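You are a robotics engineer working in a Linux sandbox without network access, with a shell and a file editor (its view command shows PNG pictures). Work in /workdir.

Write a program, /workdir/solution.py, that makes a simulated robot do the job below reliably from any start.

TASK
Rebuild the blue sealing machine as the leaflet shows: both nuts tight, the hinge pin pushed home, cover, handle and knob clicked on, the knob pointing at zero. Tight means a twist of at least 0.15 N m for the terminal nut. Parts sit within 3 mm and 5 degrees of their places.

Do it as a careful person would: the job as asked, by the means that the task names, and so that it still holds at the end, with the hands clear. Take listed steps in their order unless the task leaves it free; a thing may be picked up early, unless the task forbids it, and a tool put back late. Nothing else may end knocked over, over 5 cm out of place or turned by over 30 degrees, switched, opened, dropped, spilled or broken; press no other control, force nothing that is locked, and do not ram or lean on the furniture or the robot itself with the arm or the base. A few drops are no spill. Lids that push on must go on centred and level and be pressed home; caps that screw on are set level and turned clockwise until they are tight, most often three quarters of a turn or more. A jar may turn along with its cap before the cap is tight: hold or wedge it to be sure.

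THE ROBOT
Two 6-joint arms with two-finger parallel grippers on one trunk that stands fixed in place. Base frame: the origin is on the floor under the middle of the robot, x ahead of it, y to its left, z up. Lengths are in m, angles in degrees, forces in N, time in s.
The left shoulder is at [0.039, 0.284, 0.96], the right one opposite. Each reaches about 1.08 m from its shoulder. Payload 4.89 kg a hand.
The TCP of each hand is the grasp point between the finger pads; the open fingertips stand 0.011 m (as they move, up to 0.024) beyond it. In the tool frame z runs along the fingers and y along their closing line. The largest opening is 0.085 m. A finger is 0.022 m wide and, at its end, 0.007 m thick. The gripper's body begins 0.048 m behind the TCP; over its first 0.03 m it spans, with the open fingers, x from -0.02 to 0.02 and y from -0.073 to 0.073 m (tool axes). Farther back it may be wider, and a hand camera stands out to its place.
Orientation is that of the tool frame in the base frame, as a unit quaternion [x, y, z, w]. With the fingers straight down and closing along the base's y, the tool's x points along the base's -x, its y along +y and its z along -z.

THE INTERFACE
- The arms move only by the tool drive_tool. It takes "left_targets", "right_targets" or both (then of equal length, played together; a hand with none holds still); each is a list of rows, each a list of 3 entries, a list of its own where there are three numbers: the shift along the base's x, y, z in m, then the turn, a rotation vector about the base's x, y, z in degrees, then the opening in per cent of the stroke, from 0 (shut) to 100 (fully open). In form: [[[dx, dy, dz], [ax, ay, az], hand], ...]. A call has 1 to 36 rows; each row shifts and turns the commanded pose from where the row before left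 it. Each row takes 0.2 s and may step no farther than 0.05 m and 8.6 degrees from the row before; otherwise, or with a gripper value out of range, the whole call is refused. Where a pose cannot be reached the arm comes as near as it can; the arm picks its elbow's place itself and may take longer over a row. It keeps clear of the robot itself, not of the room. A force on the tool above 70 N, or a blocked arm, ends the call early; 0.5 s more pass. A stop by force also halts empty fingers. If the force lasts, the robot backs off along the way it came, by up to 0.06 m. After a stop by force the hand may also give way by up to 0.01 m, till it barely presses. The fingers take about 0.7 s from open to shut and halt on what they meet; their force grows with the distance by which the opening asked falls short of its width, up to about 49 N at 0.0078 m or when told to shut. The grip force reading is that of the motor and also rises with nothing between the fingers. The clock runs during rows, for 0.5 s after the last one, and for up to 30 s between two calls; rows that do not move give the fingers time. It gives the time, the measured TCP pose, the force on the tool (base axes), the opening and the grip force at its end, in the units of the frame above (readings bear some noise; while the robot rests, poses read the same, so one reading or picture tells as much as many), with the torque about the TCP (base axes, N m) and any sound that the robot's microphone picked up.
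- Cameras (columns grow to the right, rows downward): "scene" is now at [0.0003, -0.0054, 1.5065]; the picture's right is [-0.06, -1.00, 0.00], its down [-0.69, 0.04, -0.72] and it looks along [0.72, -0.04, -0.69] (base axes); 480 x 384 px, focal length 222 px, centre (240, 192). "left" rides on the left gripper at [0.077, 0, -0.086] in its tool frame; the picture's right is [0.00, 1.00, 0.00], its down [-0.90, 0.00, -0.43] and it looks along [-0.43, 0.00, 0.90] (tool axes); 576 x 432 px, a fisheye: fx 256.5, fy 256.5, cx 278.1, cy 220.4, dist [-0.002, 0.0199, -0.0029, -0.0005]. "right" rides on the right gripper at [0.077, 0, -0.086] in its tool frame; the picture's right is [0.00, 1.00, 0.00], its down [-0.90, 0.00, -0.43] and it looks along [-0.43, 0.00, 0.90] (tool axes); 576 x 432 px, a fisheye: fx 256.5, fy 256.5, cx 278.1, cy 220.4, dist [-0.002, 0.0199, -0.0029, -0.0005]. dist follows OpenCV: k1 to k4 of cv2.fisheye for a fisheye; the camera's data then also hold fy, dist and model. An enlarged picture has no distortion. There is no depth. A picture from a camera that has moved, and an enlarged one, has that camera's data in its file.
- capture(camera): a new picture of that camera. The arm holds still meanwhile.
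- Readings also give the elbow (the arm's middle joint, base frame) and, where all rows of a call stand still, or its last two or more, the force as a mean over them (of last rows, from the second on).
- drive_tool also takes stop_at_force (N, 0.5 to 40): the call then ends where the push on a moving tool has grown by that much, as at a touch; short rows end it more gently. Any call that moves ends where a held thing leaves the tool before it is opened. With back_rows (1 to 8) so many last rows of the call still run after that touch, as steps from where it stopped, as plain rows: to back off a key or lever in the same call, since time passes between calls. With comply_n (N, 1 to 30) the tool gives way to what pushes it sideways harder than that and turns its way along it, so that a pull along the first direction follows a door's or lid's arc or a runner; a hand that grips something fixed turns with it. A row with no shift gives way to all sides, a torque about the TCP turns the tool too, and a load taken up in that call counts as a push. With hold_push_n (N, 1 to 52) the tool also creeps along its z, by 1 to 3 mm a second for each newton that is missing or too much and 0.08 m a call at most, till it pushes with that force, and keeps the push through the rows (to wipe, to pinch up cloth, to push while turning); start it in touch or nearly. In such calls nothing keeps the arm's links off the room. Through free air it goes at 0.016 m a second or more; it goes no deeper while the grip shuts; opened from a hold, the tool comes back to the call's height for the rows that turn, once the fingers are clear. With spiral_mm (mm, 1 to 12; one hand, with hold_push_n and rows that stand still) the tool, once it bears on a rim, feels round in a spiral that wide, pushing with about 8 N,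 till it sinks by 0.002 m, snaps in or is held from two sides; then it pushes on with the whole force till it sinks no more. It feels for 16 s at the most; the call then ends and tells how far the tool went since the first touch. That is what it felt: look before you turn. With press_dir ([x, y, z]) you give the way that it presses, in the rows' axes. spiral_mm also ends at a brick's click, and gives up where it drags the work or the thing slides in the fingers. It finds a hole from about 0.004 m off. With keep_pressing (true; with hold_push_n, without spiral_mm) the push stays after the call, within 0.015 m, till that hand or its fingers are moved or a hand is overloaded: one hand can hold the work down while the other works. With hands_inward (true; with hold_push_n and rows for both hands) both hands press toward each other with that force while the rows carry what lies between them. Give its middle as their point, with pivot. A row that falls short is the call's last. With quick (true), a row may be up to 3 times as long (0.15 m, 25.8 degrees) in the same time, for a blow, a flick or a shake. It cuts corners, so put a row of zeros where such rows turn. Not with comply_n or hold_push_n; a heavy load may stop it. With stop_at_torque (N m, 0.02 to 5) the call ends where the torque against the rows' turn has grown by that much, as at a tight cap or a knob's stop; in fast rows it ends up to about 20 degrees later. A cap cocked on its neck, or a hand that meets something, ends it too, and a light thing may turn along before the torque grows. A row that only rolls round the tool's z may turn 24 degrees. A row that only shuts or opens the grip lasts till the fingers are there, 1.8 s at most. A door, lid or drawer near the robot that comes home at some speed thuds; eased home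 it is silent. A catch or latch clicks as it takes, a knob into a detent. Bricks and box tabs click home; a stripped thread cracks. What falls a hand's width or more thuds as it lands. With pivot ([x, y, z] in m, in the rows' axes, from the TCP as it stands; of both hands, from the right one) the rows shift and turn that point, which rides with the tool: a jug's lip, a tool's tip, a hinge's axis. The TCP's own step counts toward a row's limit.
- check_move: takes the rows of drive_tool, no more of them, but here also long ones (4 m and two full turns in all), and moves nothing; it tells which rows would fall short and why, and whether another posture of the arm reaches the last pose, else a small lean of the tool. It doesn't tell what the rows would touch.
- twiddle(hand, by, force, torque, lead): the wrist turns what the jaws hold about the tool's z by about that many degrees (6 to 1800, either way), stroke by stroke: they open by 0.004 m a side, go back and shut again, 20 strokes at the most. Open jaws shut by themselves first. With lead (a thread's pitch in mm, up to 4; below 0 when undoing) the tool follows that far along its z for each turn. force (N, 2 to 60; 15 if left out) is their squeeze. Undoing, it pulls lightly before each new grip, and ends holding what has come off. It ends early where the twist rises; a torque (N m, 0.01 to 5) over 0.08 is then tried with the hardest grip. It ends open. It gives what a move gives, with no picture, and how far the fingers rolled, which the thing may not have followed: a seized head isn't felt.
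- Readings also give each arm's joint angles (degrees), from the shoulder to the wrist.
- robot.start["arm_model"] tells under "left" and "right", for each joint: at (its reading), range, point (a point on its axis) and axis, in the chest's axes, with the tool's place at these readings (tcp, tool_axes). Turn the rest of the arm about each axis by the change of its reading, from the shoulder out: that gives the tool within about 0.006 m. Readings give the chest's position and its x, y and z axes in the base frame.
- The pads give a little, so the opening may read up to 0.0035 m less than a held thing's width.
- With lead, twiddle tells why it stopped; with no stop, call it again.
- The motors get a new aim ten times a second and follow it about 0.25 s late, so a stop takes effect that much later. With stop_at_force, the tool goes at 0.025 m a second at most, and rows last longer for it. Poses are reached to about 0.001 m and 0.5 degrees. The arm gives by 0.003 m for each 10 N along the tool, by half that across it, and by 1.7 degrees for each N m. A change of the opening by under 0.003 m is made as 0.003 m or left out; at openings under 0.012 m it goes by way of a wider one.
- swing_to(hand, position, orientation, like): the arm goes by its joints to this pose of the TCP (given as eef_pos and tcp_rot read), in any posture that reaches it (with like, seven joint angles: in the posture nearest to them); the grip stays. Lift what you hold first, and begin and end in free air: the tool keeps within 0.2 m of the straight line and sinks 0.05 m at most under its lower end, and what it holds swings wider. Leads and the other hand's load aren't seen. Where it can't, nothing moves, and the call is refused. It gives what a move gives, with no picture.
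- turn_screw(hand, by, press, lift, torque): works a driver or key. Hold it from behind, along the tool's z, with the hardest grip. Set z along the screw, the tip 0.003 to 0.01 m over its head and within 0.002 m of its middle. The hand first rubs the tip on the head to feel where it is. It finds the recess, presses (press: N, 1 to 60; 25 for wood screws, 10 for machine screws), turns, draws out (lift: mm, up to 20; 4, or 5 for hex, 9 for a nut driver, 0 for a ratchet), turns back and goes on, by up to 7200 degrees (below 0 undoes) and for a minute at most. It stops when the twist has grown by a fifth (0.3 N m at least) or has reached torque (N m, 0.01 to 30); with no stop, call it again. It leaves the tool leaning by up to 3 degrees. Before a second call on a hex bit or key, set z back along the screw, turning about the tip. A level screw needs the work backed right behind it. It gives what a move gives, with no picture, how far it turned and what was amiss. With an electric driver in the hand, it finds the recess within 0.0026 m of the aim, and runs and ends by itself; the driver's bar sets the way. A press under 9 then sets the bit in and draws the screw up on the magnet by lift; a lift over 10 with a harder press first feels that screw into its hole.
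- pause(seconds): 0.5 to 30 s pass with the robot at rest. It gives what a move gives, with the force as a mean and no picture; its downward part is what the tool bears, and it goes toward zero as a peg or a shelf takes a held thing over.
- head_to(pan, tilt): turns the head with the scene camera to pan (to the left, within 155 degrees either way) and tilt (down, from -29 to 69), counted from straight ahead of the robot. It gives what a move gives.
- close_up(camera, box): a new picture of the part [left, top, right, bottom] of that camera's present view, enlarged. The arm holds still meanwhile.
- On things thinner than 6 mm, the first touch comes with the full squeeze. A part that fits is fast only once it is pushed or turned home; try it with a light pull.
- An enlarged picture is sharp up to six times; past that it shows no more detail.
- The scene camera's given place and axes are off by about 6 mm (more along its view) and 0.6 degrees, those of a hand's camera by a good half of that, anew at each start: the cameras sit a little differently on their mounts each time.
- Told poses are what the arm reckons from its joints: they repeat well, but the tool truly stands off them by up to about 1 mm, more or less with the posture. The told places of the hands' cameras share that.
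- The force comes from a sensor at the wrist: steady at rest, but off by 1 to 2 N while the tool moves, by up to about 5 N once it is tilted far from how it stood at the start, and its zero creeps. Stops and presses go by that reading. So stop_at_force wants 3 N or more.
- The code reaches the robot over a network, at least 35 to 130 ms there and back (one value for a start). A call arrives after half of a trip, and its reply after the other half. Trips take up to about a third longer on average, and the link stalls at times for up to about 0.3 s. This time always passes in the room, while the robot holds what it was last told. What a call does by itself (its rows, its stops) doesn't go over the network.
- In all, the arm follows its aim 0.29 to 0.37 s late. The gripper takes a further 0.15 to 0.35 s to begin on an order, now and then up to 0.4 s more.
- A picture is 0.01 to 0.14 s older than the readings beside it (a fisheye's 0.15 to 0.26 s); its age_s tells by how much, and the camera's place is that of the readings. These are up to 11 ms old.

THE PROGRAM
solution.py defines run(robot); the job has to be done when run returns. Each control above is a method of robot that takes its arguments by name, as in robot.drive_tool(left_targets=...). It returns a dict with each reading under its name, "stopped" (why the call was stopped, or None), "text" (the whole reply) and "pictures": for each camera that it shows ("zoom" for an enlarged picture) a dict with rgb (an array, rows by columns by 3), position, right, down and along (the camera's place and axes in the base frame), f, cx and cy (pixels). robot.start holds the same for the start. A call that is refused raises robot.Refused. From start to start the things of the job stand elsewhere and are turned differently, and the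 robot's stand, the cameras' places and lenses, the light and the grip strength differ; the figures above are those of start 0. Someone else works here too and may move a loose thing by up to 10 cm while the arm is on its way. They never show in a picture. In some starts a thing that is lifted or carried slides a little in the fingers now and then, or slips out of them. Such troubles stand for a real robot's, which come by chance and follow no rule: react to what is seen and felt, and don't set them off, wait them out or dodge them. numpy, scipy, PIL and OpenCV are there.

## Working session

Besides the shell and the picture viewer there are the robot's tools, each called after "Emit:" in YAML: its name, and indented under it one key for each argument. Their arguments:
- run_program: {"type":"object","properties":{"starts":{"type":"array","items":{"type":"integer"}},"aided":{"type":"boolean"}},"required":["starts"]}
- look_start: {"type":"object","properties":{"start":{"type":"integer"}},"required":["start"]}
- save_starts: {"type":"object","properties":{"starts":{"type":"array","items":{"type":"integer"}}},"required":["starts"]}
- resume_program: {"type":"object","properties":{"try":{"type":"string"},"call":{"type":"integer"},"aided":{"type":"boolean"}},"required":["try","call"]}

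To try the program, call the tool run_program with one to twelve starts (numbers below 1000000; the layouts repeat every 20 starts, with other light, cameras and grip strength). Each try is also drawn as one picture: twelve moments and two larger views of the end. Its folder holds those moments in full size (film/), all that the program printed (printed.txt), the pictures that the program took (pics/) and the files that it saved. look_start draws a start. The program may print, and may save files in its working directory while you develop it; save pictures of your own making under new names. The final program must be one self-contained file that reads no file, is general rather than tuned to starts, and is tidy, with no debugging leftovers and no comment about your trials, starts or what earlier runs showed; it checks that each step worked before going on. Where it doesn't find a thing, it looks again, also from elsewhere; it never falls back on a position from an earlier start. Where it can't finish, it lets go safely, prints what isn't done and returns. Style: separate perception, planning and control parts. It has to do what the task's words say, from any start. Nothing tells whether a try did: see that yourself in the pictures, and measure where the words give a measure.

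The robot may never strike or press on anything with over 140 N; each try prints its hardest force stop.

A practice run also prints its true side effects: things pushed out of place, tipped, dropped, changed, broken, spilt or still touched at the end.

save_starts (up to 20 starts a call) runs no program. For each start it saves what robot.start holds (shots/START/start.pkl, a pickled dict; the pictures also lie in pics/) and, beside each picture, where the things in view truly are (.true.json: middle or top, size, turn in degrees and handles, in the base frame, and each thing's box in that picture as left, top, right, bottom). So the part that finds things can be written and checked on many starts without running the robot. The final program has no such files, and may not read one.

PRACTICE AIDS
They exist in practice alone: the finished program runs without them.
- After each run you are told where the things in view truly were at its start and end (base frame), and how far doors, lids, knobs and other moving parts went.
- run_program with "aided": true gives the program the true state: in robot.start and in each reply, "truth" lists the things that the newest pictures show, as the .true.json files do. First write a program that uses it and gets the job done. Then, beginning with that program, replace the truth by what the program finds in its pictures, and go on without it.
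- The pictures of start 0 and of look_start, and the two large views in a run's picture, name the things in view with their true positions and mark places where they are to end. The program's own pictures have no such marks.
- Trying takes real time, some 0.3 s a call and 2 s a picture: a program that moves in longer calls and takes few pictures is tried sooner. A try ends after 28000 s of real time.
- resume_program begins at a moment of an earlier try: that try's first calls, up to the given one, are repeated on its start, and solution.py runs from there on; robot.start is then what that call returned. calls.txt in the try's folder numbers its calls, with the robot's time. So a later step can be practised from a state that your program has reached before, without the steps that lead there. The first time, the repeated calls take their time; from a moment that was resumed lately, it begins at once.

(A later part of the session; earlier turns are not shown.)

```bash
cd /workdir && cat src/d_fit.py src/e_find.py
```

```text
# ======================================================================
# Perception: pictures, and the fit of a shape's edges to them
# ======================================================================

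class View:
    """A picture with its camera's pose, and the solids that may stand in front of what is sought."""

    def __init__(self, picture, correction=None, blinds=()):
        self.rgb = np.asarray(picture["rgb"])
        axes = np.c_[picture["right"], picture["down"], picture["along"]]
        self.told = pose(picture["position"], Rotation.from_matrix(axes).as_matrix())
        self.camera = self.told if correction is None else self.told @ correction
        self.focal = float(picture["f"])
        self.centre = np.array([picture["cx"], picture["cy"]], float)
        self.lens = picture.get("dist") if picture.get("model") == "fisheye" else None
        self.size = np.array(self.rgb.shape[1::-1])
        self.blinds = list(blinds)
        self._tones = {}

    @property
    def eye(self):
        return self.camera[:3, 3]

    def behind(self, blinds):
        """The same picture with other solids standing in it."""
        view = copy.copy(self)
        view.blinds = list(blinds)
        return view

    def project(self, points):
        return project(self.camera, self.focal, self.centre, self.lens, points)

    def shows(self, pixels, margin=2):
        inside = ((pixels > margin) & (pixels < self.size - 1 - margin)).all(-1)
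        return inside if self.lens is None else inside & (((pixels - self.centre) ** 2).sum(-1) < 1.15 * self.focal ** 2)

    def pixel_size(self, point):
        return np.linalg.norm(point - self.eye) / self.focal

    def tones(self, blur):
        """Lightness and two colour channels, scaled so that shade counts less than paint."""
        if blur not in self._tones:
            light = cv2.GaussianBlur(self.rgb.astype(np.float32), (0, 0), blur) + 25
            mix = np.array([[0.33, 0.34, 0.33], [0.8, 0.0, -0.8], [-0.5, 1.0, -0.5]], np.float32)
            self._tones[blur] = cv2.transform(light, mix)
        return self._tones[blur]


def project(camera, focal, centre, lens, points):
    local = (np.asarray(points) - camera[:3, 3]) @ camera[:3, :3]
    if lens is None:
        return local[..., :2] / np.maximum(local[..., 2:], 1e-4) * focal + centre - 0.5
    radius = np.maximum(np.linalg.norm(local[..., :2], axis=-1, keepdims=True), 1e-9)
    angle = np.arctan2(radius, local[..., 2:])
    bent = angle * (1 + sum(k * angle ** (2 * n + 2) for n, k in enumerate(lens)))
    return local[..., :2] / radius * bent * focal + centre - 0.5


def sample(image, pixels):
    """The image's values at an array of pixel positions."""
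    flat = np.asarray(pixels, np.float32).reshape(-1, 2)
    width = 4096
    grid = np.resize(flat, (-(-len(flat) // width), width, 2))
    values = cv2.remap(image, grid, None, cv2.INTER_LINEAR, borderMode=cv2.BORDER_REPLICATE)
    return values.reshape((-1,) + image.shape[2:])[:len(flat)].reshape(pixels.shape[:-1] + image.shape[2:])


@dataclass
class Matches:
    """Edge points of a shape, each paired with the edge found across it in one view."""
    view: View
    points: np.ndarray
    normals: np.ndarray
    found: np.ndarray
    weights: np.ndarray
    worth: np.ndarray
    owners: np.ndarray

    def errors(self, at):
        """How far each point lies from its found edge, in pixels."""
        return ((self.view.project(apply(at, self.points)) - self.found) * self.normals).sum(1)

    def slopes(self, at):
        """The errors' change for a step of the shape in its own frame."""
        errors = self.errors(at)
        return np.stack([(self.errors(at @ nudge(step)) - errors) / 1e-5 for step in np.eye(6) * 1e-5], 1)


def seen_outline(view, solids, at, spacing=7):
    """A shape's outline in a view, with the pixels of its points and their normals there."""
    back = inverse(at)
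    edges = outline(solids, apply(back, view.eye), spacing * view.pixel_size(at[:3, 3]), placed(view.blinds, back))
    pixels = view.project(apply(at, edges.points))
    along = unit(view.project(apply(at, edges.points + 1e-4 * edges.tangents)) - pixels)
    return edges, pixels, np.c_[-along[:, 1], along[:, 0]]


def match_edges(view, solids, at, reach):
    """Look across every visible edge point, as far as reach (m), for an edge in the picture."""
    edges, pixels, normals = seen_outline(view, solids, at)
    inside = view.shows(pixels, 4)
    pixels, normals = pixels[inside], normals[inside]
    span = float(np.clip(reach / view.pixel_size(at[:3, 3]), 2.5, 40))
    offsets = np.arange(-np.ceil(span) - 2, np.ceil(span) + 3)
    along = np.c_[normals[:, 1], -normals[:, 0]]
    line = pixels[:, None] + offsets[:, None] * normals[:, None]
    if not len(line):
        return Matches(view, edges.points[:0], normals, pixels, np.zeros(0), np.zeros(0), edges.owners[:0])
    tones = view.tones(0.8 if span < 8 else 1.4)
    profile = sum(sample(tones, line + slide * along[:, None]) for slide in (-2, 0, 2)) / 3
    rise = np.linalg.norm(profile[:, 2:] - profile[:, :-2], axis=2) / 2
    before, here, after = rise[:, :-2], rise[:, 1:-1], rise[:, 2:]
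    offsets, contrast = offsets[2:-2], here / profile[:, 2:-2, 0]
    merit = np.where((here >= before) & (here > after), np.sqrt(contrast), 0) * np.exp(-(offsets / span) ** 2)
    pick = np.arange(len(line)), merit.argmax(1)
    bend = np.minimum(before[pick] - 2 * here[pick] + after[pick], -1e-9)
    across = offsets[pick[1]] + np.clip(0.5 * (before[pick] - after[pick]) / bend, -0.5, 0.5)
    clarity = np.clip((contrast[pick] - 0.008) / 0.02, 0, 1) * (merit[pick] > 0)
    worth = edges.weights[inside]
    return Matches(view, edges.points[inside], normals, pixels + across[:, None] * normals,
                   clarity * worth, worth, edges.owners[inside])


@dataclass
class Fit:
    """A fitted pose, the share of the outline that was found in place, and the pose's information matrix."""
    at: np.ndarray
    support: float
    count: float
    information: np.ndarray


def spread(shifts, turns):
    """The information matrix of a pose known to these deviations (mm, degrees) in its own frame."""
    deviations = np.r_[np.broadcast_to(shifts, 3) * MM, np.radians(np.broadcast_to(turns, 3))]
    return np.diag(1 / deviations ** 2)


def fit_shape(sights, start, belief, reaches, expected=None):
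    """Move a shape until its edges lie on those of the pictures.

    sights pairs each view with the solids that it shows, belief ties the shape to
    its expected pose, and reaches (mm) tell how far each round looks for edges.
    """
    at, expected = start, start if expected is None else expected
    information, support, count = belief, 0.0, 0.0
    for reach in np.array(reaches) * MM:
        batches = [match_edges(view, solids, at, reach) for view, solids in sights]
        for narrowing in (1.0, 0.7, 0.5, 0.4):
            information = belief.copy()
            pull = belief @ step_of(inverse(at) @ expected)
            support = count = 0.0
            for matches in batches:
                pixel = matches.view.pixel_size(at[:3, 3])
                scale = max(narrowing * reach / pixel, 1.2)
                errors, slopes = matches.errors(at), matches.slopes(at)
                weights = matches.weights * np.maximum(1 - (errors / (1.6 * scale)) ** 2, 0) ** 2
                support += weights.sum()
                count += matches.worth.sum()
                weights = weights / scale ** 2
                information += slopes.T @ (slopes * weights[:, None])
                pull -= slopes.T @ (errors * weights)
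            at = at @ nudge(np.linalg.solve(information, pull))
    return Fit(at, support / max(count, 1e-9), count, information)


def trial_steps(shifts, turns, grain, size):
    """Poses all over these ranges (mm, degrees), so close that a shape of that size (mm) moves a grain between them."""
    gaps = np.r_[[grain] * 3, [np.degrees(grain / size)] * 3]
    ranges = np.r_[shifts, turns]
    table = grid(*(np.linspace(-far, far, 2 * int(np.ceil(far / gap)) + 1) for far, gap in zip(ranges, gaps)))
    steps = np.tile(np.eye(4), (len(table), 1, 1))
    steps[:, :3, 3] = table[:, :3] * MM
    steps[:, :3, :3] = Rotation.from_rotvec(table[:, 3:], degrees=True).as_matrix()
    return steps


def scan(sights, start, steps, grain, keep):
    """Try steps from a pose, and return the few unlike poses at which the outline stands out most."""
    poses = start @ steps
    scores = np.zeros(len(poses))
    for view, solids in sights:
        width = float(np.clip(0.6 * grain * MM / view.pixel_size(start[:3, 3]), 1.0, 6.0))
        edges, pixels, normals = seen_outline(view, solids, start, 14)
        inside = view.shows(pixels, -20)
        if not inside.any():
            continue
        across = width * normals[inside]
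        pixels = view.project(edges.points[inside] @ poses[:, :3, :3].transpose(0, 2, 1) + poses[:, None, :3, 3])
        tones = view.tones(round(0.7 * width, 1))
        outer, inner = sample(tones, pixels + across), sample(tones, pixels - across)
        contrast = 2 * np.linalg.norm(outer - inner, axis=2) / (outer + inner)[..., 0]
        scores += (np.tanh(contrast / 0.15) * view.shows(pixels)) @ edges.weights[inside]
    corners, best = corners_of(sights[0][1]), []
    for at in poses[np.argsort(-scores)[:300]]:
        if all(np.abs(apply(at, corners) - apply(other, corners)).max() > 1.9 * grain * MM for other in best):
            best.append(at)
        if len(best) == keep:
            break
    return best


def locate(sights, guess, belief, shifts, turns=(0, 0, 0), grain=1.0, keep=3):
    """The best fit of a shape within these ranges (mm, degrees, in its own frame) of a guess."""
    size = np.abs(corners_of(sights[0][1])).max() / MM
    starts = scan(sights, guess, trial_steps(shifts, turns, grain, size), grain, keep)
    reaches = np.geomspace(1.5 * grain, 0.35 * grain, 4)
    fits = [fit_shape(sights, at, belief, reaches, guess) for at in starts]
    return max(fits, key=lambda fit: fit.support * np.sqrt(fit.count))


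# ======================================================================
# Perception: the search for things on the table
# ======================================================================

# Each paint against the bare table: the logarithms of lightness, of red to green and of blue to green.
PAINTS = {
    "blue": (-0.3, -0.48, 0.47), "white": (0.3, 0, 0), "cream": (0.25, 0.04, -0.09), "tan": (-0.38, 0.28, -0.35),
    "black": (-1.05, 0, 0), "red": (-0.45, 1.1, -0.15), "brass": (-0.35, 0.23, -0.95), "steel": (-0.1, 0, 0),
    "hole": (-0.8, 0, 0),
}
CHART_HEIGHT = 10 * MM
ON_TABLE = spread((15, 15, 2), (0.2, 0.2, 10))


def cells_round(centre, radius, cell):
    steps = np.arange(-round(radius / cell), round(radius / cell) + 1) * cell
    return centre + np.stack(np.meshgrid(steps, steps, [0.0], indexing="ij"), -1)[:, :, 0]


def telling(tints):
    """Tints scaled by how much they tell: light shade tells nothing, and what is brighter than the table much."""
    lightness = 2.2 * np.maximum(tints[..., :1], 0) + 1.2 * np.minimum(tints[..., :1] + 0.25, 0)
    return np.concatenate([lightness, 1.6 * tints[..., 1:]], -1).astype(np.float32)


def bare_table(tints, seen, cell):
    """The table's own tint at each cell: one hue all over, and a lightness that varies slowly."""
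    hue = np.zeros(2)
    for width in (0.25, 0.12, 0.06):
        plain = seen & (np.linalg.norm(tints[..., 1:] - hue, axis=-1) < width)
        hue = np.median(tints[plain][:, 1:], axis=0) if plain.any() else hue
    lightness, counted = tints[..., 0], plain
    for width in (0.4, 0.3, 0.5):
        total, share = (cv2.GaussianBlur((values * counted).astype(np.float32), (0, 0), 0.035 / cell)
                        for values in (lightness, 1.0))
        local = np.where(share > 1e-3, total / np.maximum(share, 1e-3), lightness)
        counted = plain & (np.abs(lightness - local) < width)
    filled = np.clip(40 * np.where(counted, lightness, local), 0, 255).round().astype(np.uint8)
    local = cv2.medianBlur(filled, 2 * int(0.035 / cell) + 1) / 40
    return np.dstack([local, np.broadcast_to(hue, local.shape + (2,))])


class Chart:
    """Pictures from one place, laid flat over the table, in tints that are nought where it is bare or hidden."""

    def __init__(self, views, centre, radius, cell=3.5 * MM):
        self.views, self.centre, self.cell, self.eye = views, centre, cell, views[0].eye
        self.cells = cells_round(centre + CHART_HEIGHT * Z, radius, cell)
        light = np.zeros(self.cells.shape, np.float32)
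        self.seen = np.zeros(light.shape[:2], bool)
        for view in views:
            pixels = view.project(self.cells)
            inside = view.shows(pixels)
            blur = max(0.3 * cell / view.pixel_size(centre), 0.5)
            light[inside] = sample(cv2.GaussianBlur(view.rgb, (0, 0), blur), pixels)[inside]
            self.seen |= inside
        self.seen &= ~self.covered(views[0].blinds)
        red, green, blue = np.log(light + 8).transpose(2, 0, 1)
        tints = np.dstack([(red + green + blue) / 3, red - green, blue - green])
        self.tints = telling(tints - bare_table(tints, self.seen, cell)) * self.seen[..., None]

    def covered(self, solids):
        """Which cells the solids hide."""
        coarse = self.cells[::2, ::2]
        hit = cast(solids, self.eye, unit(coarse.reshape(-1, 3) - self.eye))[1].reshape(coarse.shape[:2]) >= 0
        return cv2.dilate(cv2.resize(hit.astype(np.uint8), self.seen.shape), np.ones((3, 3))) > 0

    def stamp(self, solids, at, middle):
        """How a shape would look in the cells round a middle, and the cells that it and a rim of table take."""
        shape = placed([solid for solid in solids if np.median(solid.half) > self.cell / 2], at)
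        corners = corners_of(shape) - self.eye
        shadow = self.eye + corners * (middle[2] - self.eye[2]) / corners[:, 2:]
        cells = cells_round(middle, min(np.abs(shadow - middle).max(), 0.3) + 4 * self.cell, self.cell)
        _, index, faces = cast(shape, self.eye, unit(cells.reshape(-1, 3) - self.eye))
        tints = np.array([PAINTS[solid.paint] for solid in shape] + [(0, 0, 0)], np.float32)[index]
        tints[:, 0] -= np.where(index >= 0, 0.5 * (1 - np.abs(faces[:, 2])), 0)
        taken = cv2.dilate((index >= 0).reshape(cells.shape[:2]).astype(np.float32), np.ones((7, 7)))
        return telling(cv2.GaussianBlur(tints.reshape(cells.shape), (0, 0), 0.6)), taken

    def shares(self, tints, solids, at):
        """For each cell, the share of a shape's tints that is found when it is shifted from its own cell to there."""
        stamp, taken = self.stamp(solids, at, self.cells[self.cell_of(at)])
        padded = cv2.copyMakeBorder(tints, *[len(stamp) // 2] * 4, cv2.BORDER_CONSTANT)
        misfit = (cv2.matchTemplate((padded ** 2).sum(2), taken, cv2.TM_CCORR)
                  - 2 * cv2.matchTemplate(padded, stamp, cv2.TM_CCORR) + (stamp ** 2).sum())
        glare = cv2.matchTemplate(padded[..., 0], taken, cv2.TM_CCORR) - stamp[..., 0].sum()
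        return 1 - (misfit - glare ** 2 / taken.sum()) / ((stamp ** 2).sum() - stamp[..., 0].sum() ** 2 / taken.sum())

    def cell_of(self, at):
        index = np.round((at[:2, 3] - self.cells[0, 0, :2]) / self.cell).astype(int)
        return tuple(np.clip(index, 0, len(self.cells) - 1))

    def likely_places(self, tints, solids, yaws, count):
        """The poses at which a shape explains the tints best."""
        shares = np.array([self.shares(tints, solids, pose(self.centre) @ turn(Z, yaw)) for yaw in yaws])
        best, places = shares.max(0), []
        while len(places) < count and best.max() > 0.1:
            row, column = np.unravel_index(best.argmax(), best.shape)
            cell = self.cells[row, column]
            places.append(pose(cell - CHART_HEIGHT * Z) @ turn(Z, yaws[shares[:, row, column].argmax()]))
            near = apply(inverse(places[-1]), self.cells)[..., :2]
            best[(np.abs(near) < np.abs(corners_of(solids)[:, :2]).max(0) + 8 * MM).all(-1)] = -np.inf
        return places

    def seek(self, solids, period, known=(), least=1.15):
        """The pose of a shape that stands on the table among the known solids, or None.

        period is the turn after which the shape looks the same again, and least the merit that a find needs.
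        """
        tints = self.tints * ~self.covered(known)[..., None]
        size = np.abs(corners_of(solids)[:, :2]).max()
        small = size < 15 * MM
        step = 40 if small else np.degrees(2.5 * self.cell / size)
        shifts, grain = (3.5 * self.cell / MM,) * 2 + (0,), 0.6 * self.cell / MM
        best, best_merit = None, least
        for at in self.likely_places(tints, solids, [0] if small else np.arange(0, period, step), 8):
            corners = apply(at, corners_of(solids))
            sights = [(view, solids) for view in self.views if view.shows(view.project(corners)).any()]
            if not sights or best_merit > 1.4:
                continue
            fit = max((locate(sights, at @ turn(Z, yaw), ON_TABLE, shifts, (0, 0, 0.7 * step), grain)
                       for yaw in range(0, period, step if small else 180)), key=lambda fit: fit.support)
            merit = fit.support + self.shares(tints, solids, fit.at)[self.cell_of(fit.at)]
            if fit.support > 0.45 and merit > best_merit:
                best, best_merit = level(fit.at), merit
        return best

    def clutter(self, known):
        """The cells that show something dark or coloured which the known solids do not explain."""
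        strange = (np.linalg.norm(self.tints[..., 1:], axis=-1) > 0.3) | (self.tints[..., 0] < -0.8)
        strange = cv2.erode((strange & ~self.covered(known)).astype(np.uint8), np.ones((3, 3))) > 0
        return self.cells[::3, ::3][strange[::3, ::3]]


def fit_body(views, guess, solids=BODY, yaws=(0, 180)):
    """The body's pose, and so the table's height, from a rough guess."""
    sights, belief = [(view, solids) for view in views], spread((20, 20, 30), (0.2, 0.2, 5))
    rough = max((locate(sights, guess @ turn(Z, yaw), belief, (27, 27, 0), (0, 0, 6), grain=3, keep=4)
                 for yaw in yaws), key=lambda fit: fit.support)
    return locate(sights, rough.at, belief, (6, 6, 0), (0, 0, 2), grain=1.5)


def find_leaflet(views, body):
    """The leaflet's pose behind the body, as the robot sees it."""
    back = body if body[:3, 1] @ body[:3, 3] > 0 else body @ turn(Z, 180)
    sights = [(view.behind(placed(BODY, body)), LEAFLET[:1]) for view in views]
    belief = spread((100, 50, 2), (0.3, 0.2, 10))
    rough = locate(sights[:1], back @ spot(0, 110, 0), belief, (180, 60, 0), (0, 0, 18), grain=7, keep=10)
    return level(locate(sights, rough.at, belief, (60, 30, 0), (0, 0, 4), grain=4, keep=6).at)


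@dataclass
class World:
    """What is known of the things: poses in the base frame, but those of fitted parts in the body's."""
    body: np.ndarray = None
    leaflet: np.ndarray = None
    loose: dict = field(default_factory=dict)
    rests: dict = field(default_factory=dict)
    fitted: dict = field(default_factory=dict)
    clicked: set = field(default_factory=set)
    clutter: np.ndarray = field(default_factory=lambda: np.zeros((0, 3)))
    trodden: list = field(default_factory=list)

    @property
    def table(self):
        return self.body[2, 3]

    def seat(self, part):
        return self.body @ self.fitted.get(part.carrier, pose()) @ part.seat

    def assembly(self, but=None):
        """The body with the fitted parts, in its own frame. Only the body's edges count in a fit."""
        return BODY + [solid for name, at in self.fitted.items() if name != but
                       for solid in placed(PARTS[name].solids, at, 0.0)]

    def machine(self, but=None):
        return placed(self.assembly(but), self.body)

    def lying(self, but=None):
        """The loose parts and the rests."""
        parts = [placed(PARTS[name].solids, at) for name, at in self.loose.items() if name != but]
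        rests = [placed(PARTS[name].rest, at) for name, at in self.rests.items() if name != but]
        return [solid for solids in parts + rests for solid in solids]

    def on_rest(self, part):
        return bool(part.rest) and apart(self.loose[part.name], self.rests[part.name] @ spot(0, 0, part.raised))[0] < 8 * MM

    def standing(self):
        """The tall things, which hide the table behind them."""
        return self.machine() + placed(LEAFLET, self.leaflet)

    def find(self, part, chart):
        """Seek a part in a chart, on its rest or on the bare table, and note where it lies."""
        period = 360 if part.rest is PIN_REST else 360 // len(part.alike)
        raised = spot(0, 0, part.raised)
        at = chart.seek(part.rest + placed(part.solids, raised), period, self.lying(but=part.name))
        if at is not None:
            self.loose[part.name] = at @ raised
            self.trodden.append(at[:3, 3])
            if part.rest:
                self.rests[part.name] = at
        return at is not None
```

```bash
cd /workdir && cat src/a_geometry.py src/b_solids.py dev/log.py lg dev/sub.py; sed -n 1,200p dev/common.py | grep -n "^def "
```

```text
import copy
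import itertools
from dataclasses import dataclass, field, replace

import cv2
import numpy as np
from scipy.spatial import cKDTree
from scipy.spatial.transform import Rotation

MM = 0.001
HANDS = ("left", "right")
X, Y, Z = np.eye(3)


# ======================================================================
# Geometry: a pose is a 4 x 4 matrix, lengths are in m, angles in degrees
# ======================================================================

def unit(v):
    v = np.asarray(v, float)
    return v / np.maximum(np.linalg.norm(v, axis=-1, keepdims=True), 1e-12)


def pose(position=(0, 0, 0), rotation=None):
    matrix = np.eye(4)
    matrix[:3, 3] = position
    if rotation is not None:
        matrix[:3, :3] = rotation
    return matrix


def shift(x=0.0, y=0.0, z=0.0):
    return pose((x, y, z))


def turn(axis, degrees):
    return pose(rotation=cv2.Rodrigues(np.radians(degrees) * np.asarray(axis, float))[0])


def inverse(matrix):
    return pose(-matrix[:3, :3].T @ matrix[:3, 3], matrix[:3, :3].T)


def apply(matrix, points):
    return np.asarray(points, float) @ matrix[:3, :3].T + matrix[:3, 3]


def nudge(step):
    """The pose of a small step: a shift in m, then a rotation vector in radians."""
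    return pose(step[:3], cv2.Rodrigues(np.asarray(step[3:], float))[0])


def step_of(matrix):
    """The reverse of nudge."""
    return np.r_[matrix[:3, 3], Rotation.from_matrix(matrix[:3, :3]).as_rotvec()]


def apart(a, b):
    """The distance and the angle between two poses."""
    step = step_of(inverse(a) @ b)
    return np.linalg.norm(step[:3]), np.degrees(np.linalg.norm(step[3:]))


def heading(matrix):
    return np.degrees(np.arctan2(matrix[1, 0], matrix[0, 0]))


def level(matrix):
    """The upright pose with the same place and heading."""
    return pose(matrix[:3, 3]) @ turn(Z, heading(matrix))


def wrap(degrees):
    return (degrees + 180.0) % 360.0 - 180.0


def grid(*spans):
    """Every combination of the given values, a row each."""
    return np.array(list(itertools.product(*spans)), float)


def between(a, b, share):
    """The pose that share of the way from a to b."""
    return a @ nudge(share * step_of(inverse(a) @ b))


def moved(matrix, offset):
    """The same pose shifted along the base's axes."""
    return pose(offset) @ matrix


# ======================================================================
# Shapes: boxes and cylinders, their outlines and what a ray meets
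# ======================================================================

@dataclass
class Solid:
    """A box, or a cylinder along its own z. Its edges count in a fit by their weight."""
    round: bool
    at: np.ndarray
    half: np.ndarray
    paint: str
    bevel: float = 0.0
    weight: float = 1.0

    def placed(self, frame, weight=None):
        return Solid(self.round, frame @ self.at, self.half, self.paint, self.bevel,
                     self.weight if weight is None else weight)

    def distance(self, points):
        """Signed distance of points from the surface."""
        local = (points - self.at[:3, 3]) @ self.at[:3, :3]
        if self.round:
            out = np.stack([np.hypot(local[..., 0], local[..., 1]) - self.half[0],
                            np.abs(local[..., 2]) - self.half[2]], -1)
        else:
            out = np.abs(local) - self.half
        return np.linalg.norm(np.maximum(out, 0), axis=-1) + np.minimum(out.max(-1), 0)

    def hit(self, eye, rays):
        """How far each ray goes until it enters (inf if never), and the surface's normal there."""
        start = (eye - self.at[:3, 3]) @ self.at[:3, :3]
        way = rays @ self.at[:3, :3]
        way = np.where(np.abs(way) < 1e-9, 1e-9, way)
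        middle, spread = -start / way, self.half / np.abs(way)
        near, far = middle - spread, middle + spread
        if self.round:
            a = way[:, 0] ** 2 + way[:, 1] ** 2
            b = way[:, :2] @ start[:2]
            square = b * b - a * (start[:2] @ start[:2] - self.half[0] ** 2)
            root = np.sqrt(np.maximum(square, 0))
            near[:, :2] = np.where(square > 0, (-b - root) / a, np.inf)[:, None]
            far[:, :2] = ((-b + root) / a)[:, None]
        enter = near.max(1)
        met = (enter < far.min(1)) & (enter > 0)
        normals = np.eye(3)[near.argmax(1)]
        if self.round:
            wall = met & (normals[:, 2] == 0)
            normals[wall] = unit((start + enter[wall, None] * way[wall]) * (X + Y))
        return np.where(met, enter, np.inf), normals @ self.at[:3, :3].T

    def edges(self, eye, spacing):
        """Points, with tangents, on the edges that face the eye."""
        eye = (eye - self.at[:3, 3]) @ self.at[:3, :3]
        core = self.half - self.bevel
        lines = []
        if self.round:
            count = int(np.clip(2 * np.pi * core[0] / spacing, 20, 90))
            angle = (np.arange(count) + 0.5) * 2 * np.pi / count
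            out = np.c_[np.cos(angle), np.sin(angle), 0 * angle]
            for sign in (-1, 1):
                lines.append((out * core[0] + sign * core[2] * Z, np.cross(Z, out), out, sign * Z + 0 * out))
            away = np.hypot(eye[0], eye[1])
            if away > self.half[0] and core[2] > MM:
                along = _spaced(core[2], spacing)[:, None] * Z
                for sign in (-1, 1):
                    angle = np.arctan2(eye[1], eye[0]) + sign * np.arccos(self.half[0] / away)
                    sides = [np.array([np.cos(angle + a), np.sin(angle + a), 0]) + 0 * along for a in (-0.5, 0, 0.5)]
                    lines.append((along + sides[1] * core[0], Z + 0 * along, sides[0], sides[2]))
        else:
            for k, (a, b, c) in enumerate(((X, Y, Z), (Y, Z, X), (Z, X, Y))):
                along = _spaced(core[k], spacing)[:, None] * a
                for s, t in itertools.product((-1, 1), repeat=2):
                    lines.append((along + (s * b + t * c) * core, a + 0 * along, s * b + 0 * along, t * c + 0 * along))
        points, tangents, first, second = (np.concatenate(column) for column in zip(*lines))
        sight = eye - points
        seen = [(face * sight).sum(1) > self.bevel for face in (first, second)]
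        rim = seen[0] != seen[1]
        keep = rim | (seen[0] & seen[1] & (self.bevel < 0.8 * MM))
        corner = unit(first + second)
        side = unit(np.cross(tangents, sight))
        side *= np.sign((side * corner).sum(1))[:, None]
        points = points + self.bevel * np.where(rim[:, None], side, corner)
        return apply(self.at, points[keep]), tangents[keep] @ self.at[:3, :3].T


def _spaced(half, spacing):
    count = int(np.clip(2 * half / spacing, 0 if half < MM else 2, 60))
    return ((np.arange(count) + 0.5) / max(count, 1) * 2 - 1) * half


def box(x, y, z, paint, bevel=0.0, weight=1.0):
    """A box from its spans in mm."""
    spans = np.array([x, y, z], float) * MM
    return Solid(False, pose(spans.mean(1)), np.abs(spans[:, 1] - spans[:, 0]) / 2, paint, bevel * MM, weight)


def post(x, y, z, diameter, paint, bevel=0.0, weight=1.0):
    """An upright cylinder, in mm."""
    half = np.array([diameter, diameter, z[1] - z[0]]) * MM / 2
    return Solid(True, shift(x * MM, y * MM, np.mean(z) * MM), half, paint, bevel * MM, weight)


def rod(x, y, z, diameter, paint, bevel=0.0, weight=1.0):
    """A cylinder that lies along y, in mm."""
    half = np.array([diameter, diameter, abs(y[1] - y[0])]) * MM / 2
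    return Solid(True, shift(x * MM, np.mean(y) * MM, z * MM) @ turn(X, -90), half, paint, bevel * MM, weight)


def placed(solids, frame, weight=None):
    return [solid.placed(frame, weight) for solid in solids]


def corners_of(solids, margin=0.0):
    """The corners of the box round the solids."""
    signs = grid((-1, 1), (-1, 1), (-1, 1))
    points = np.concatenate([apply(solid.at, signs * solid.half) for solid in solids])
    return grid(*zip(points.min(0) - margin, points.max(0) + margin))


def cast(solids, eye, rays):
    """For each ray: the distance to the first solid, that solid's number (-1 for none) and its normal."""
    depth = np.full(len(rays), np.inf)
    index = np.full(len(rays), -1)
    face = np.zeros((len(rays), 3))
    for number, solid in enumerate(solids):
        reach, side = solid.hit(eye, rays)
        nearer = reach < depth - 1e-6
        depth[nearer], index[nearer], face[nearer] = reach[nearer], number, side[nearer]
    return depth, index, face


@dataclass
class Outline:
    """Visible edge points of a shape, in the shape's frame."""
    points: np.ndarray
    tangents: np.ndarray
    weights: np.ndarray
    owners: np.ndarray


def outline(solids, eye, spacing, others=()):
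    """The edges of solids that the eye sees, where the others do not hide them."""
    rows = []
    for number, solid in enumerate(solids):
        if solid.weight > 0:
            points, tangents = solid.edges(eye, spacing)
            rows.append((points, tangents, np.full(len(points), solid.weight), np.full(len(points), number)))
    points, tangents, weights, owners = (np.concatenate(column) for column in zip(*rows))
    sight = points - eye
    reach = np.linalg.norm(sight, axis=1)
    side = unit(np.cross(tangents, sight))
    scene = list(solids) + list(others)
    paints = np.array([solid.paint for solid in scene] + [""])
    (depth_a, solid_a, face_a), (depth_b, solid_b, face_b) = (
        cast(scene, eye, unit(sight + sign * 0.25 * MM * side)) for sign in (-1, 1))
    own = (solid_a == owners) | (solid_b == owners)
    hidden = ((solid_a != owners) & (depth_a < reach - MM)) | ((solid_b != owners) & (depth_b < reach - MM))
    level = np.abs(np.minimum(depth_a, 9) - np.minimum(depth_b, 9)) < 2 * MM
    flush = np.abs((face_a * face_b).sum(1)) > 0.95
    seam = (paints[solid_a] == paints[solid_b]) & flush & level & (solid_a != solid_b)
    keep = own & ~hidden & ~seam
    return Outline(points[keep], tangents[keep], weights[keep], owners[keep])




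# ---- development logging
import inspect as _i, pickle as _p, time as _t, os as _os, json as _j
np.set_printoptions(suppress=True,precision=1,linewidth=220)
_U=np.r_[[1000]*3,[57.3]*3]; _S=dict(n=0,calls=0,rig=None,truth=[],fitter=None,t0=_t.time(),quiet=0)
_f=open('log.txt','w')
def _log(*a): print('%4d %4.0f'%(_S['calls'],_S['rig'].reading['time']),*a,file=_f,flush=True)
_v=lambda v,p=1:' '.join('%.*f'%(p,x) for x in v)
_call=Rig.call
def _c(self,control,**k):
    _S['rig']=self; r=_call(self,control,**k); _S['calls']+=1
    if r.get('truth'): _S['truth']=r['truth']
    if r.get('stopped') or r.get('heard'): _log('   !',control,'stopped:',r.get('stopped'),'heard:',r.get('heard'))
    return r
Rig.call=_c
_locate=locate
def locate(sights,guess,belief,*a,**k):
    fit=_locate(sights,guess,belief,*a,**k); who=_i.stack()[1].function
    if who in('<genexpr>','seek'): return fit
    _S['n']+=1; name='f%03d_%s'%(_S['n'],who)
    _log('  ',name,'d',_v(step_of(inverse(guess)@fit.at)*_U),'sup %.2f n %d'%(fit.support,fit.count))
    ims=[]
    for view,solids in sights:
        im=view.rgb.copy()
        try: e,px,n=seen_outline(view,solids,fit.at,6)
        except Exception: continue
        for p,w in zip(px,e.weights):
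            if np.abs(p).max()<5000: cv2.circle(im,tuple(np.round(p*16).astype(int)),12,(255,0,0) if w>=.5 else (255,255,0),-1,cv2.LINE_AA,4)
        ims.append(np.pad(im,((0,max(576-im.shape[0],0)),(0,0),(0,0)))[:576])
    cv2.imwrite(name+'.jpg',np.hstack(ims)[...,::-1])
    sl=[(dict(v.__dict__,rgb=cv2.imencode('.png',v.rgb)[1],_tones={},blinds=[s.__dict__ for s in v.blinds]),[s.__dict__ for s in so]) for v,so in sights]
    _p.dump((sl,guess,belief,a,k,fit.__dict__),open(name+'.pkl','wb'))
    return fit
def _wrap(cls,name,before=None,after=None):
    f=getattr(cls,name)
    def g(self,*a,**k):
        if before: before(self,*a,**k)
        r=f(self,*a,**k)
        if after: after(self,r,*a,**k)
        return r
    setattr(cls,name,g)
_play=Rig.play
def _pl(self,hand,path,**k):
    r=_play(self,hand,path,**k); who=_i.stack()[2].function; F=_S['fitter']
    if who in ('press','tighten') or _i.stack()[3].function=='~' or _i.stack()[1].function=='ease':
        e=''
        if F and F.held is not None and F.plan.stage is None:
            e=_v(step_of(inverse(F.planner.poised(F.part,0))@F.held_pose()@inverse(F.plan.alike))*_U)
        _log('     ',e,'F',_v(self.force(hand),0),'M',_v(self.reading[hand+'_torque'],2),'gap %.1f'%(self.gap(hand)*1000))
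    return r
Rig.play=_pl
def _state(F):
    _S['fitter']=F; _log('=====',F.part.name,'real %.0f cpu %.0f'%(_t.time()-_S['t0'],_t.process_time()))
    e=F.scout.eyes
    _p.dump(dict(calls=_S['calls'],world=F.world.__dict__,cor=e.corrections,mounts=e.mounts,lenses={k:dict(v.__dict__,_tones={}) for k,v in e.lenses.items()},op=F.rig.openings,start={k:v for k,v in _S['start'].items() if k!='pictures'}),open('state_%s.pkl'%F.part.name.replace(' ','_'),'wb'))
_wrap(Fitter,'install',_state)
def _plan(P,r,part,*a):
    if r: H=r.hold; _log(' plan',H.hand,'lean %.0f yaw %.0f at'%(np.degrees(np.arcsin(H.tool[:3,2]@H.anchor[:3,0])),heading(H.anchor)),_v(H.anchor[:3,3]*1000,0),'cost %.1f'%H.cost,'src',_v(r.source[:3,3],3),'%.0f'%heading(r.source),'STAGE' if r.stage is not None else '')
_wrap(Planner,'transfer',None,_plan)
_wrap(World,'find',None,lambda W,r,part,c:_log(' find',part.name,(_v(W.loose[part.name][:3,3],3)+' %.0f'%heading(W.loose[part.name])) if r else 'NONE'))
_wrap(Arms,'shut_on',None,lambda A,r,H:_i.stack()[2].function=='stroke' or _log('  shut gap %.1f force %.0f'%(A.rig.gap(H.hand)*1000,A.rig.reading[H.hand+'_grasp_force'])))
_wrap(Rig,'align',None,lambda R,r,h,g,way,pr,**k:_log('  aligned',_v((apply(R.tool(h),pr)-apply(g,pr)).ravel()*1000,2)))
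def _un(F): _S['gf']=F.rig.reading[F.hold.hand+'_grasp_force']
_wrap(NutFitter,'unhand',_un,lambda F,r:_log('   ',_i.stack()[2].function,F.sweep,'grip %.0f twist %.2f F'%(_S['gf'],r[3]),_v(r[:3],0),'off',_v(F.offsets[:,:2].ravel()*1000)))
def _tr(*words):
    for t in _S['truth']:
        if any(w in t['name'] for w in (words or [_S['fitter'].part.name.split()[-1] if _S['fitter'] else 'body'])): _log('  TRUE',t['name'],_v(t['centre'],3),'yaw',t['yaw'],'tilt',t.get('tilt'),'z',t.get('foot_top_z'))
_wrap(Setback,'__init__',lambda s,*a:(_log('SETBACK',*a),_tr()))
_wrap(Rig,'set_gap',None,lambda R,r,h,g:_i.stack()[2].function=='secure' and _log('   gap asked %.1f is %.1f grip %.0f F'%(g*1000,R.gap(h)*1000,R.reading[h+'_grasp_force']),_v(R.force(h),0)))
def _rec(F,r):
    F.gauge.views(F._h) if getattr(F,'_h',None) else None; _tr()
_wrap(Fitter,'recover',lambda F:setattr(F,'_h',F.hold and F.hold.hand),_rec)
_wrap(Fitter,'install',None,lambda F,r:_tr())
_wrap(Rig,'rock',None,lambda R,r,h,*a:_log('  rocked F',_v(R.force(h),0)))
_run=run
def run(robot):
    _S['start']=robot.start
    if not _os.path.exists('/workdir/resume.txt'): _run(robot)
    else:
        _w=open('/workdir/resume.txt').read().split(); st=_p.load(open(_w[0],'rb')); _S['calls']=st['calls']; _S['start']=st['start']
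        rig=Rig(robot); rig.openings=st['op']; _S['rig']=rig; _w[1:] or rig.rest(); world=World(**st['world']); eyes=Eyes.__new__(Eyes)
        eyes.rig,eyes.corrections,eyes.mounts,eyes.lenses=rig,st['cor'],st['mounts'],{}
        for k,d in st['lenses'].items(): eyes.lenses[k]=View.__new__(View); eyes.lenses[k].__dict__.update(d)
        arms=Arms(rig,Planner(st['start'],world)); scout=Scout(arms,Gauge(eyes,world))
        if _w[1:]: return exec(open(_w[1]).read(),dict(globals(),**locals()))
        try:
            for n in PARTS:
                if n not in world.fitted: FITTERS.get(n,Fitter)(scout,PARTS[n]).install()
        except Setback as s: print('gave up',s)
        arms.park(*HANDS)
    _log('END real %.0f cpu %.0f'%(_t.time()-_S['t0'],_t.process_time()))
#!/bin/bash
# lg RUN [all]: log without press traces / truth
if [ "$2" = all ]; then grep -v '   truth' /workdir/runs/$1/log.txt; else grep -v '^ *[0-9]\+ \+[0-9]\+       ' /workdir/runs/$1/log.txt | grep -v '   truth'; fi | cut -c1-170
def sub(f,*pairs):
    p='/workdir/'+f if '/' in f else '/workdir/src/'+[x for x in __import__('os').listdir('/workdir/src') if x.startswith(f+'_')][0]
    s=open(p).read()
    for a,b in zip(pairs[::2],pairs[1::2]):
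        assert s.count(a)==1,(s.count(a),a)
        s=s.replace(a,b)
    open(p,'w').write(s)
4:def overlay(view,solids,at,sc=1,im=None,col=(255,0,0)):
10:def show(ims,cols,name='/tmp/m.png',sc=1):
16:def loadpic(f):
18:def tip_of(gap): return 0.011+np.sqrt(0.0575**2-(0.037-(0.0853-gap)/2)**2)-0.044
19:def rough_blinds(gap):
24:def logtool(l): return pose(l['pos'],Rotation.from_quat(l['quat']).as_matrix())
25:def bundle(groups,model,P,B,mount,free,reaches,mount_sig=(5,.6),view_sig=(.3,.03),B_sig=(20,3),psig=3,blinds=rough_blinds,verbose=True):
73:def loadfit(f):
78:def tool_gap(v):
81:def rays_of(v):
```

```bash
cd /workdir && ./lg 036_start7 | sed -n '/===== arm/,$p' | head -120; cat runs/036_start7/printed.txt | tail -20
```

```text
 441  740 ===== arm real 1542 cpu 38
 441  740  plan left lean 0 yaw 180 at 15 0 24 cost 0.0 src 0.700 -0.121 0.727 -76 
 444  750    f051_loose d -2.0 -2.1 1.9 0.0 -0.0 -0.0 sup 0.89 n 141
 447  752    f052_loose d 6.5 0.1 -0.5 0.0 -0.1 0.0 sup 0.87 n 143
 450  754    f053_loose d -0.9 -0.0 0.1 0.0 -0.1 -0.0 sup 0.90 n 117
 452  758   shut gap 26.0 force 48
 457  765    f054_held d 1.5 0.1 -0.0 0.0 -0.5 0.1 sup 0.72 n 156
 457  765    f055_held d 1.9 0.1 0.3 0.0 0.3 0.0 sup 0.77 n 156
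 457  765    f056_machine d -1.1 -0.2 0.1 0.1 0.1 -0.0 sup 0.80 n 144
 468  780   aligned 0.29 0.57 -0.28
 482  790    f057_held d 1.8 0.1 -0.1 -0.0 -0.0 0.1 sup 0.75 n 154
 482  790    f058_held d 2.2 0.2 0.3 -0.0 0.8 -0.0 sup 0.81 n 152
 482  790    f059_machine d 0.0 -0.1 0.1 0.1 0.1 -0.0 sup 0.80 n 152
 489  800   aligned -0.17 -0.29 0.12
 514  821    f060_machine d 0.2 -0.2 0.2 0.0 0.0 0.0 sup 0.70 n 206
 514  821 SETBACK it does not sit in its place
 514  821   TRUE pressing arm 0.787 0.159 0.816 yaw -85.0 tilt 0 z [0.795, 0.837]
 514  821   TRUE arm handle 0.866 0.442 0.737 yaw 129.0 tilt 0 z [0.73, 0.745]
 518  827   TRUE pressing arm 0.787 0.159 0.816 yaw -85.0 tilt 0 z [0.795, 0.837]
 518  827   TRUE arm handle 0.866 0.442 0.737 yaw 129.0 tilt 0 z [0.73, 0.745]
 518  827  plan left lean 0 yaw 180 at 15 0 24 cost 0.0 src 0.788 0.159 0.795 -85 
 521  830    f061_loose d 1.1 0.0 0.7 0.0 0.0 0.0 sup 0.88 n 143
 524  832    f062_loose d 6.6 0.2 0.1 -0.0 -0.0 0.0 sup 0.81 n 141
 527  835    f063_loose d 0.3 0.1 0.3 -0.0 0.0 0.0 sup 0.80 n 118
 529  838   shut gap 26.0 force 47
 534  843    f064_held d 0.8 -0.1 -1.0 0.0 -0.1 -0.3 sup 0.71 n 159
 534  843    f065_held d 0.3 -0.1 -1.8 0.0 -0.6 -0.2 sup 0.69 n 161
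 534  843    f066_machine d -0.5 0.3 -0.5 0.1 0.1 -0.0 sup 0.81 n 144
 540  851   aligned 0.00 0.60 -0.14
 565  873    f067_machine d 0.4 -0.3 0.4 0.0 0.0 -0.0 sup 0.70 n 202
 565  873 SETBACK it does not sit in its place
 565  873   TRUE pressing arm 0.787 0.165 0.816 yaw -84.0 tilt 0 z [0.795, 0.837]
 565  873   TRUE arm handle 0.866 0.442 0.737 yaw 129.0 tilt 0 z [0.73, 0.745]
 569  879   TRUE pressing arm 0.787 0.165 0.816 yaw -84.0 tilt 0 z [0.795, 0.837]
 569  879   TRUE arm handle 0.866 0.442 0.737 yaw 129.0 tilt 0 z [0.73, 0.745]
 569  879  plan left lean 0 yaw 180 at 15 0 24 cost 0.0 src 0.788 0.159 0.794 -84 
 572  882    f068_loose d -6.8 0.1 0.2 0.0 -0.1 0.0 sup 0.88 n 138
 575  884    f069_loose d 7.3 0.1 0.6 -0.0 -0.1 -0.1 sup 0.81 n 132
 578  886    f070_loose d 0.7 0.1 0.5 -0.0 -0.0 0.0 sup 0.85 n 114
 580  890   shut gap 26.0 force 48
 585  895    f071_held d 1.0 0.2 -0.9 0.0 -0.8 -0.2 sup 0.71 n 158
 585  895    f072_held d 3.6 0.2 -1.2 -0.0 -0.6 -0.2 sup 0.66 n 152
 585  895    f073_machine d -0.2 0.0 -0.5 0.1 0.1 0.0 sup 0.79 n 145
 586  897   aligned 0.05 0.63 0.15
 613  920    f074_machine d 0.1 -0.1 1.0 -0.0 0.1 -0.0 sup 0.72 n 206
 613  920   TRUE pressing arm 0.787 0.162 0.816 yaw -85.0 tilt 0 z [0.795, 0.837]
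 613  920   TRUE arm handle 0.866 0.442 0.737 yaw 129.0 tilt 0 z [0.73, 0.745]
 613  920 ===== pin real 1866 cpu 53
 613  920  plan left lean 0 yaw 90 at 0 -26 -2 cost 0.0 src 0.788 -0.022 0.753 -84 
 616  928    f075_loose d 0.4 -0.8 1.2 0.0 -0.0 -0.3 sup 0.78 n 149
 616  928    f076_loose d -0.4 -0.0 0.0 0.0 -0.0 0.3 sup 0.82 n 44
 619  930    f077_loose d 0.6 0.2 -0.3 0.0 -0.1 -0.2 sup 0.78 n 150
 619  930    f078_loose d -0.3 -0.1 0.1 0.0 -0.0 0.2 sup 0.84 n 44
 621  934   shut gap 15.6 force 49
 627  940    f079_held d 1.7 0.3 -2.2 -0.0 3.9 -0.3 sup 0.57 n 277
 627  940    f080_held d 0.3 0.3 -0.1 -0.0 10.6 -0.1 sup 0.76 n 283
 627  940    f081_machine d 0.3 0.8 -1.1 0.1 -0.0 0.2 sup 0.80 n 213
 632  943    f082_held d -0.6 0.2 0.5 -0.0 1.0 0.1 sup 0.84 n 304
 632  943    f083_held d -0.7 0.2 0.6 -0.0 1.1 0.1 sup 0.84 n 304
 632  943    f084_machine d 0.0 -0.8 0.7 0.2 -0.0 -0.1 sup 0.76 n 287
 637  951   aligned 0.20 0.16 0.20 0.21 0.01 0.06
 648  960    f085_machine d 0.2 1.6 -0.7 0.0 -0.0 0.2 sup 0.82 n 77
 656  966    f086_machine d -0.8 3.9 1.7 -0.0 0.0 -0.0 sup 0.43 n 97
 656  966    f087_machine d 1.5 6.7 -0.1 -0.0 -0.0 3.2 sup 0.81 n 84
 664  972    f088_held d -0.2 -0.3 0.2 0.0 1.5 -0.2 sup 0.89 n 275
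 664  972    f089_held d -0.1 -0.3 0.1 0.0 1.5 -0.2 sup 0.87 n 284
 664  972    f090_machine d 0.2 -0.6 0.5 0.2 -0.1 -0.1 sup 0.84 n 309
 669  975    f091_held d -0.3 -0.0 0.5 -0.0 0.2 0.0 sup 0.91 n 265
 669  975    f092_held d -0.3 -0.0 0.5 0.0 0.2 0.0 sup 0.91 n 265
 669  975    f093_machine d 0.2 -0.3 -0.1 0.1 -0.1 -0.1 sup 0.77 n 301
 673  981   aligned 0.01 0.13 0.12 0.02 0.08 0.19
 684  990    f094_machine d 0.3 1.4 0.1 0.0 -0.0 0.6 sup 0.80 n 76
 692  997    f095_machine d 2.3 5.2 2.4 -0.1 -0.2 0.3 sup 0.57 n 101
 701 1004    f096_machine d -1.7 1.0 0.6 -0.0 0.0 0.1 sup 0.40 n 104
 701 1004    f097_machine d 0.6 5.7 0.1 0.0 0.0 4.0 sup 0.58 n 108
 710 1010    f098_held d -0.6 -0.2 -0.1 0.0 0.7 0.1 sup 0.90 n 263
 710 1010    f099_held d -0.7 -0.2 -0.1 0.0 0.8 0.1 sup 0.90 n 263
 710 1010    f100_machine d 0.1 1.5 -2.5 0.0 -0.3 0.6 sup 0.67 n 384
 715 1014    f101_held d -0.0 0.1 0.3 -0.0 -0.1 -0.1 sup 0.91 n 258
 715 1014    f102_held d -0.1 0.1 0.3 -0.0 -0.1 -0.1 sup 0.91 n 258
 715 1014    f103_machine d -0.2 -0.5 0.0 0.1 -0.1 0.9 sup 0.78 n 312
 725 1027   aligned -0.19 0.16 0.13 -0.18 0.14 0.13
 738 1038    f104_machine d 0.0 1.3 -0.1 0.0 -0.0 0.4 sup 0.77 n 86
 746 1044    f105_machine d -0.7 4.6 1.2 -0.0 0.1 -0.1 sup 0.39 n 102
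 746 1044    f106_machine d 1.9 6.1 -0.1 0.0 0.1 3.5 sup 0.79 n 100
 754 1050    f107_held d 0.1 0.0 0.4 -0.0 0.8 -0.1 sup 0.91 n 254
 754 1050    f108_held d 0.0 0.0 0.4 -0.0 0.8 -0.1 sup 0.91 n 255
 754 1050    f109_machine d -0.3 0.2 0.3 0.2 -0.0 -0.1 sup 0.79 n 339
 759 1053    f110_held d -0.2 0.2 -0.2 -0.0 0.0 -0.0 sup 0.82 n 295
 759 1053    f111_held d -0.1 0.2 -0.2 -0.0 -0.0 -0.0 sup 0.82 n 295
 759 1053    f112_machine d -0.1 -0.3 -0.2 0.2 -0.0 -0.0 sup 0.73 n 334
 764 1060   aligned -0.11 -0.01 -0.10 -0.11 -0.02 0.09
 776 1070    f113_machine d 0.2 0.9 0.0 0.0 -0.0 0.3 sup 0.73 n 88
 785 1078    f114_machine d 1.7 4.7 1.1 -0.0 -0.0 -0.0 sup 0.38 n 100
 785 1078    f115_machine d 1.5 6.1 0.5 -0.0 0.0 2.9 sup 0.78 n 91
 795 1084    f116_held d -0.0 -0.1 0.3 0.0 0.1 -0.1 sup 0.82 n 282
 795 1084    f117_held d 3.4 0.4 -2.1 -0.0 -1.0 -0.7 sup 0.62 n 289
 795 1084    f118_machine d 0.1 -0.4 -0.3 0.2 -0.0 -0.1 sup 0.77 n 336
 800 1088    f119_held d -0.4 0.1 -0.2 -0.0 0.0 0.2 sup 0.82 n 292
 800 1088    f120_held d -0.4 0.1 -0.2 -0.0 0.0 0.2 sup 0.82 n 292
 800 1088    f121_machine d -0.3 0.0 -0.4 0.2 0.0 0.2 sup 0.72 n 336
 802 1091   aligned 0.25 0.37 0.03 0.26 0.37 0.00
 813 1100    f122_machine d 0.6 1.1 1.0 -0.0 0.0 0.1 sup 0.75 n 93
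 821 1107    f123_machine d 0.1 -0.3 2.9 0.0 0.0 -0.1 sup 0.36 n 86
 821 1107    f124_machine d -0.2 7.7 3.8 -0.0 0.0 -0.2 sup 0.67 n 86
 829 1114    f125_machine d -0.2 3.0 0.6 0.0 0.0 0.0 sup 0.35 n 83
 829 1114    f126_machine d -0.7 8.0 2.5 0.0 0.0 -0.2 sup 0.62 n 88
 838 1122    f127_machine d 0.4 4.4 -0.2 -0.0 -0.0 0.1 sup 0.33 n 81
 838 1122    f128_machine d -3.0 9.1 1.3 -0.0 -0.1 -0.4 sup 0.49 n 90
 846 1128    f129_machine d -0.0 4.9 3.3 -0.0 0.0 -0.0 sup 0.33 n 79
 846 1128    f130_machine d -2.1 16.3 -0.8 -0.0 -0.0 2.5 sup 0.39 n 76
 853 1135    f131_machine d 1.9 -1.0 1.4 0.0 -0.0 0.2 sup 0.27 n 78
 853 1135    f132_machine d -0.6 17.9 1.3 -0.0 0.0 1.9 sup 0.41 n 77
 864 1144    f133_machine d -1.2 5.5 1.5 -0.1 0.1 -0.2 sup 0.32 n 397
 864 1144    f134_machine d -6.4 14.2 -6.2 0.1 0.2 -0.5 sup 0.29 n 428
 867 1152    f135_fit_body d 0.0 0.1 -0.1 0.0 0.0 0.0 sup 0.77 n 112
 871 1166    f136_fit_body d -0.0 0.0 -0.0 0.0 0.0 0.0 sup 0.82 n 67
 871 1166 SETBACK the machine was not made out under the hand
 871 1166   TRUE hinge pin 0.819 0.042 0.814 yaw -71.0 tilt 20 z [0.796, 0.833]
 871 1166   TRUE pin rest 0.786 -0.022 0.743 yaw -84.0 tilt 0 z [0.73, 0.757]
                                                   ~~~~^^^^^^^
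  File "solution.py", line 2113, in run
    FITTERS.get(to_do[0], Fitter)(scout, PARTS[to_do[0]]).install()
    ~~~~~~~~~~~~~~~~~~~~~~~~~~~~~~~~~~~~~~~~~~~~~~~~~~~~~~~~~~~~~^^
  File "solution.py", line 2159, in g
    r=f(self,*a,**k)
  File "solution.py", line 2159, in g
    r=f(self,*a,**k)
  File "solution.py", line 1735, in install
    return self.secure()
           ~~~~~~~~~~~^^
  File "solution.py", line 2081, in secure
    proud = self.proud()
  File "solution.py", line 2089, in proud
    views, seat = self.look_at_seat(), self.world.seat(self.part)
                  ~~~~~~~~~~~~~~~~~^^
  File "solution.py", line 1908, in look_at_seat
    views = self.gauge.views(self.hold.hand, apply(self.world.seat(self.part), np.array(self.part.probes) * MM))
                             ^^^^^^^^^^^^^^
AttributeError: 'NoneType' object has no attribute 'hand'
```

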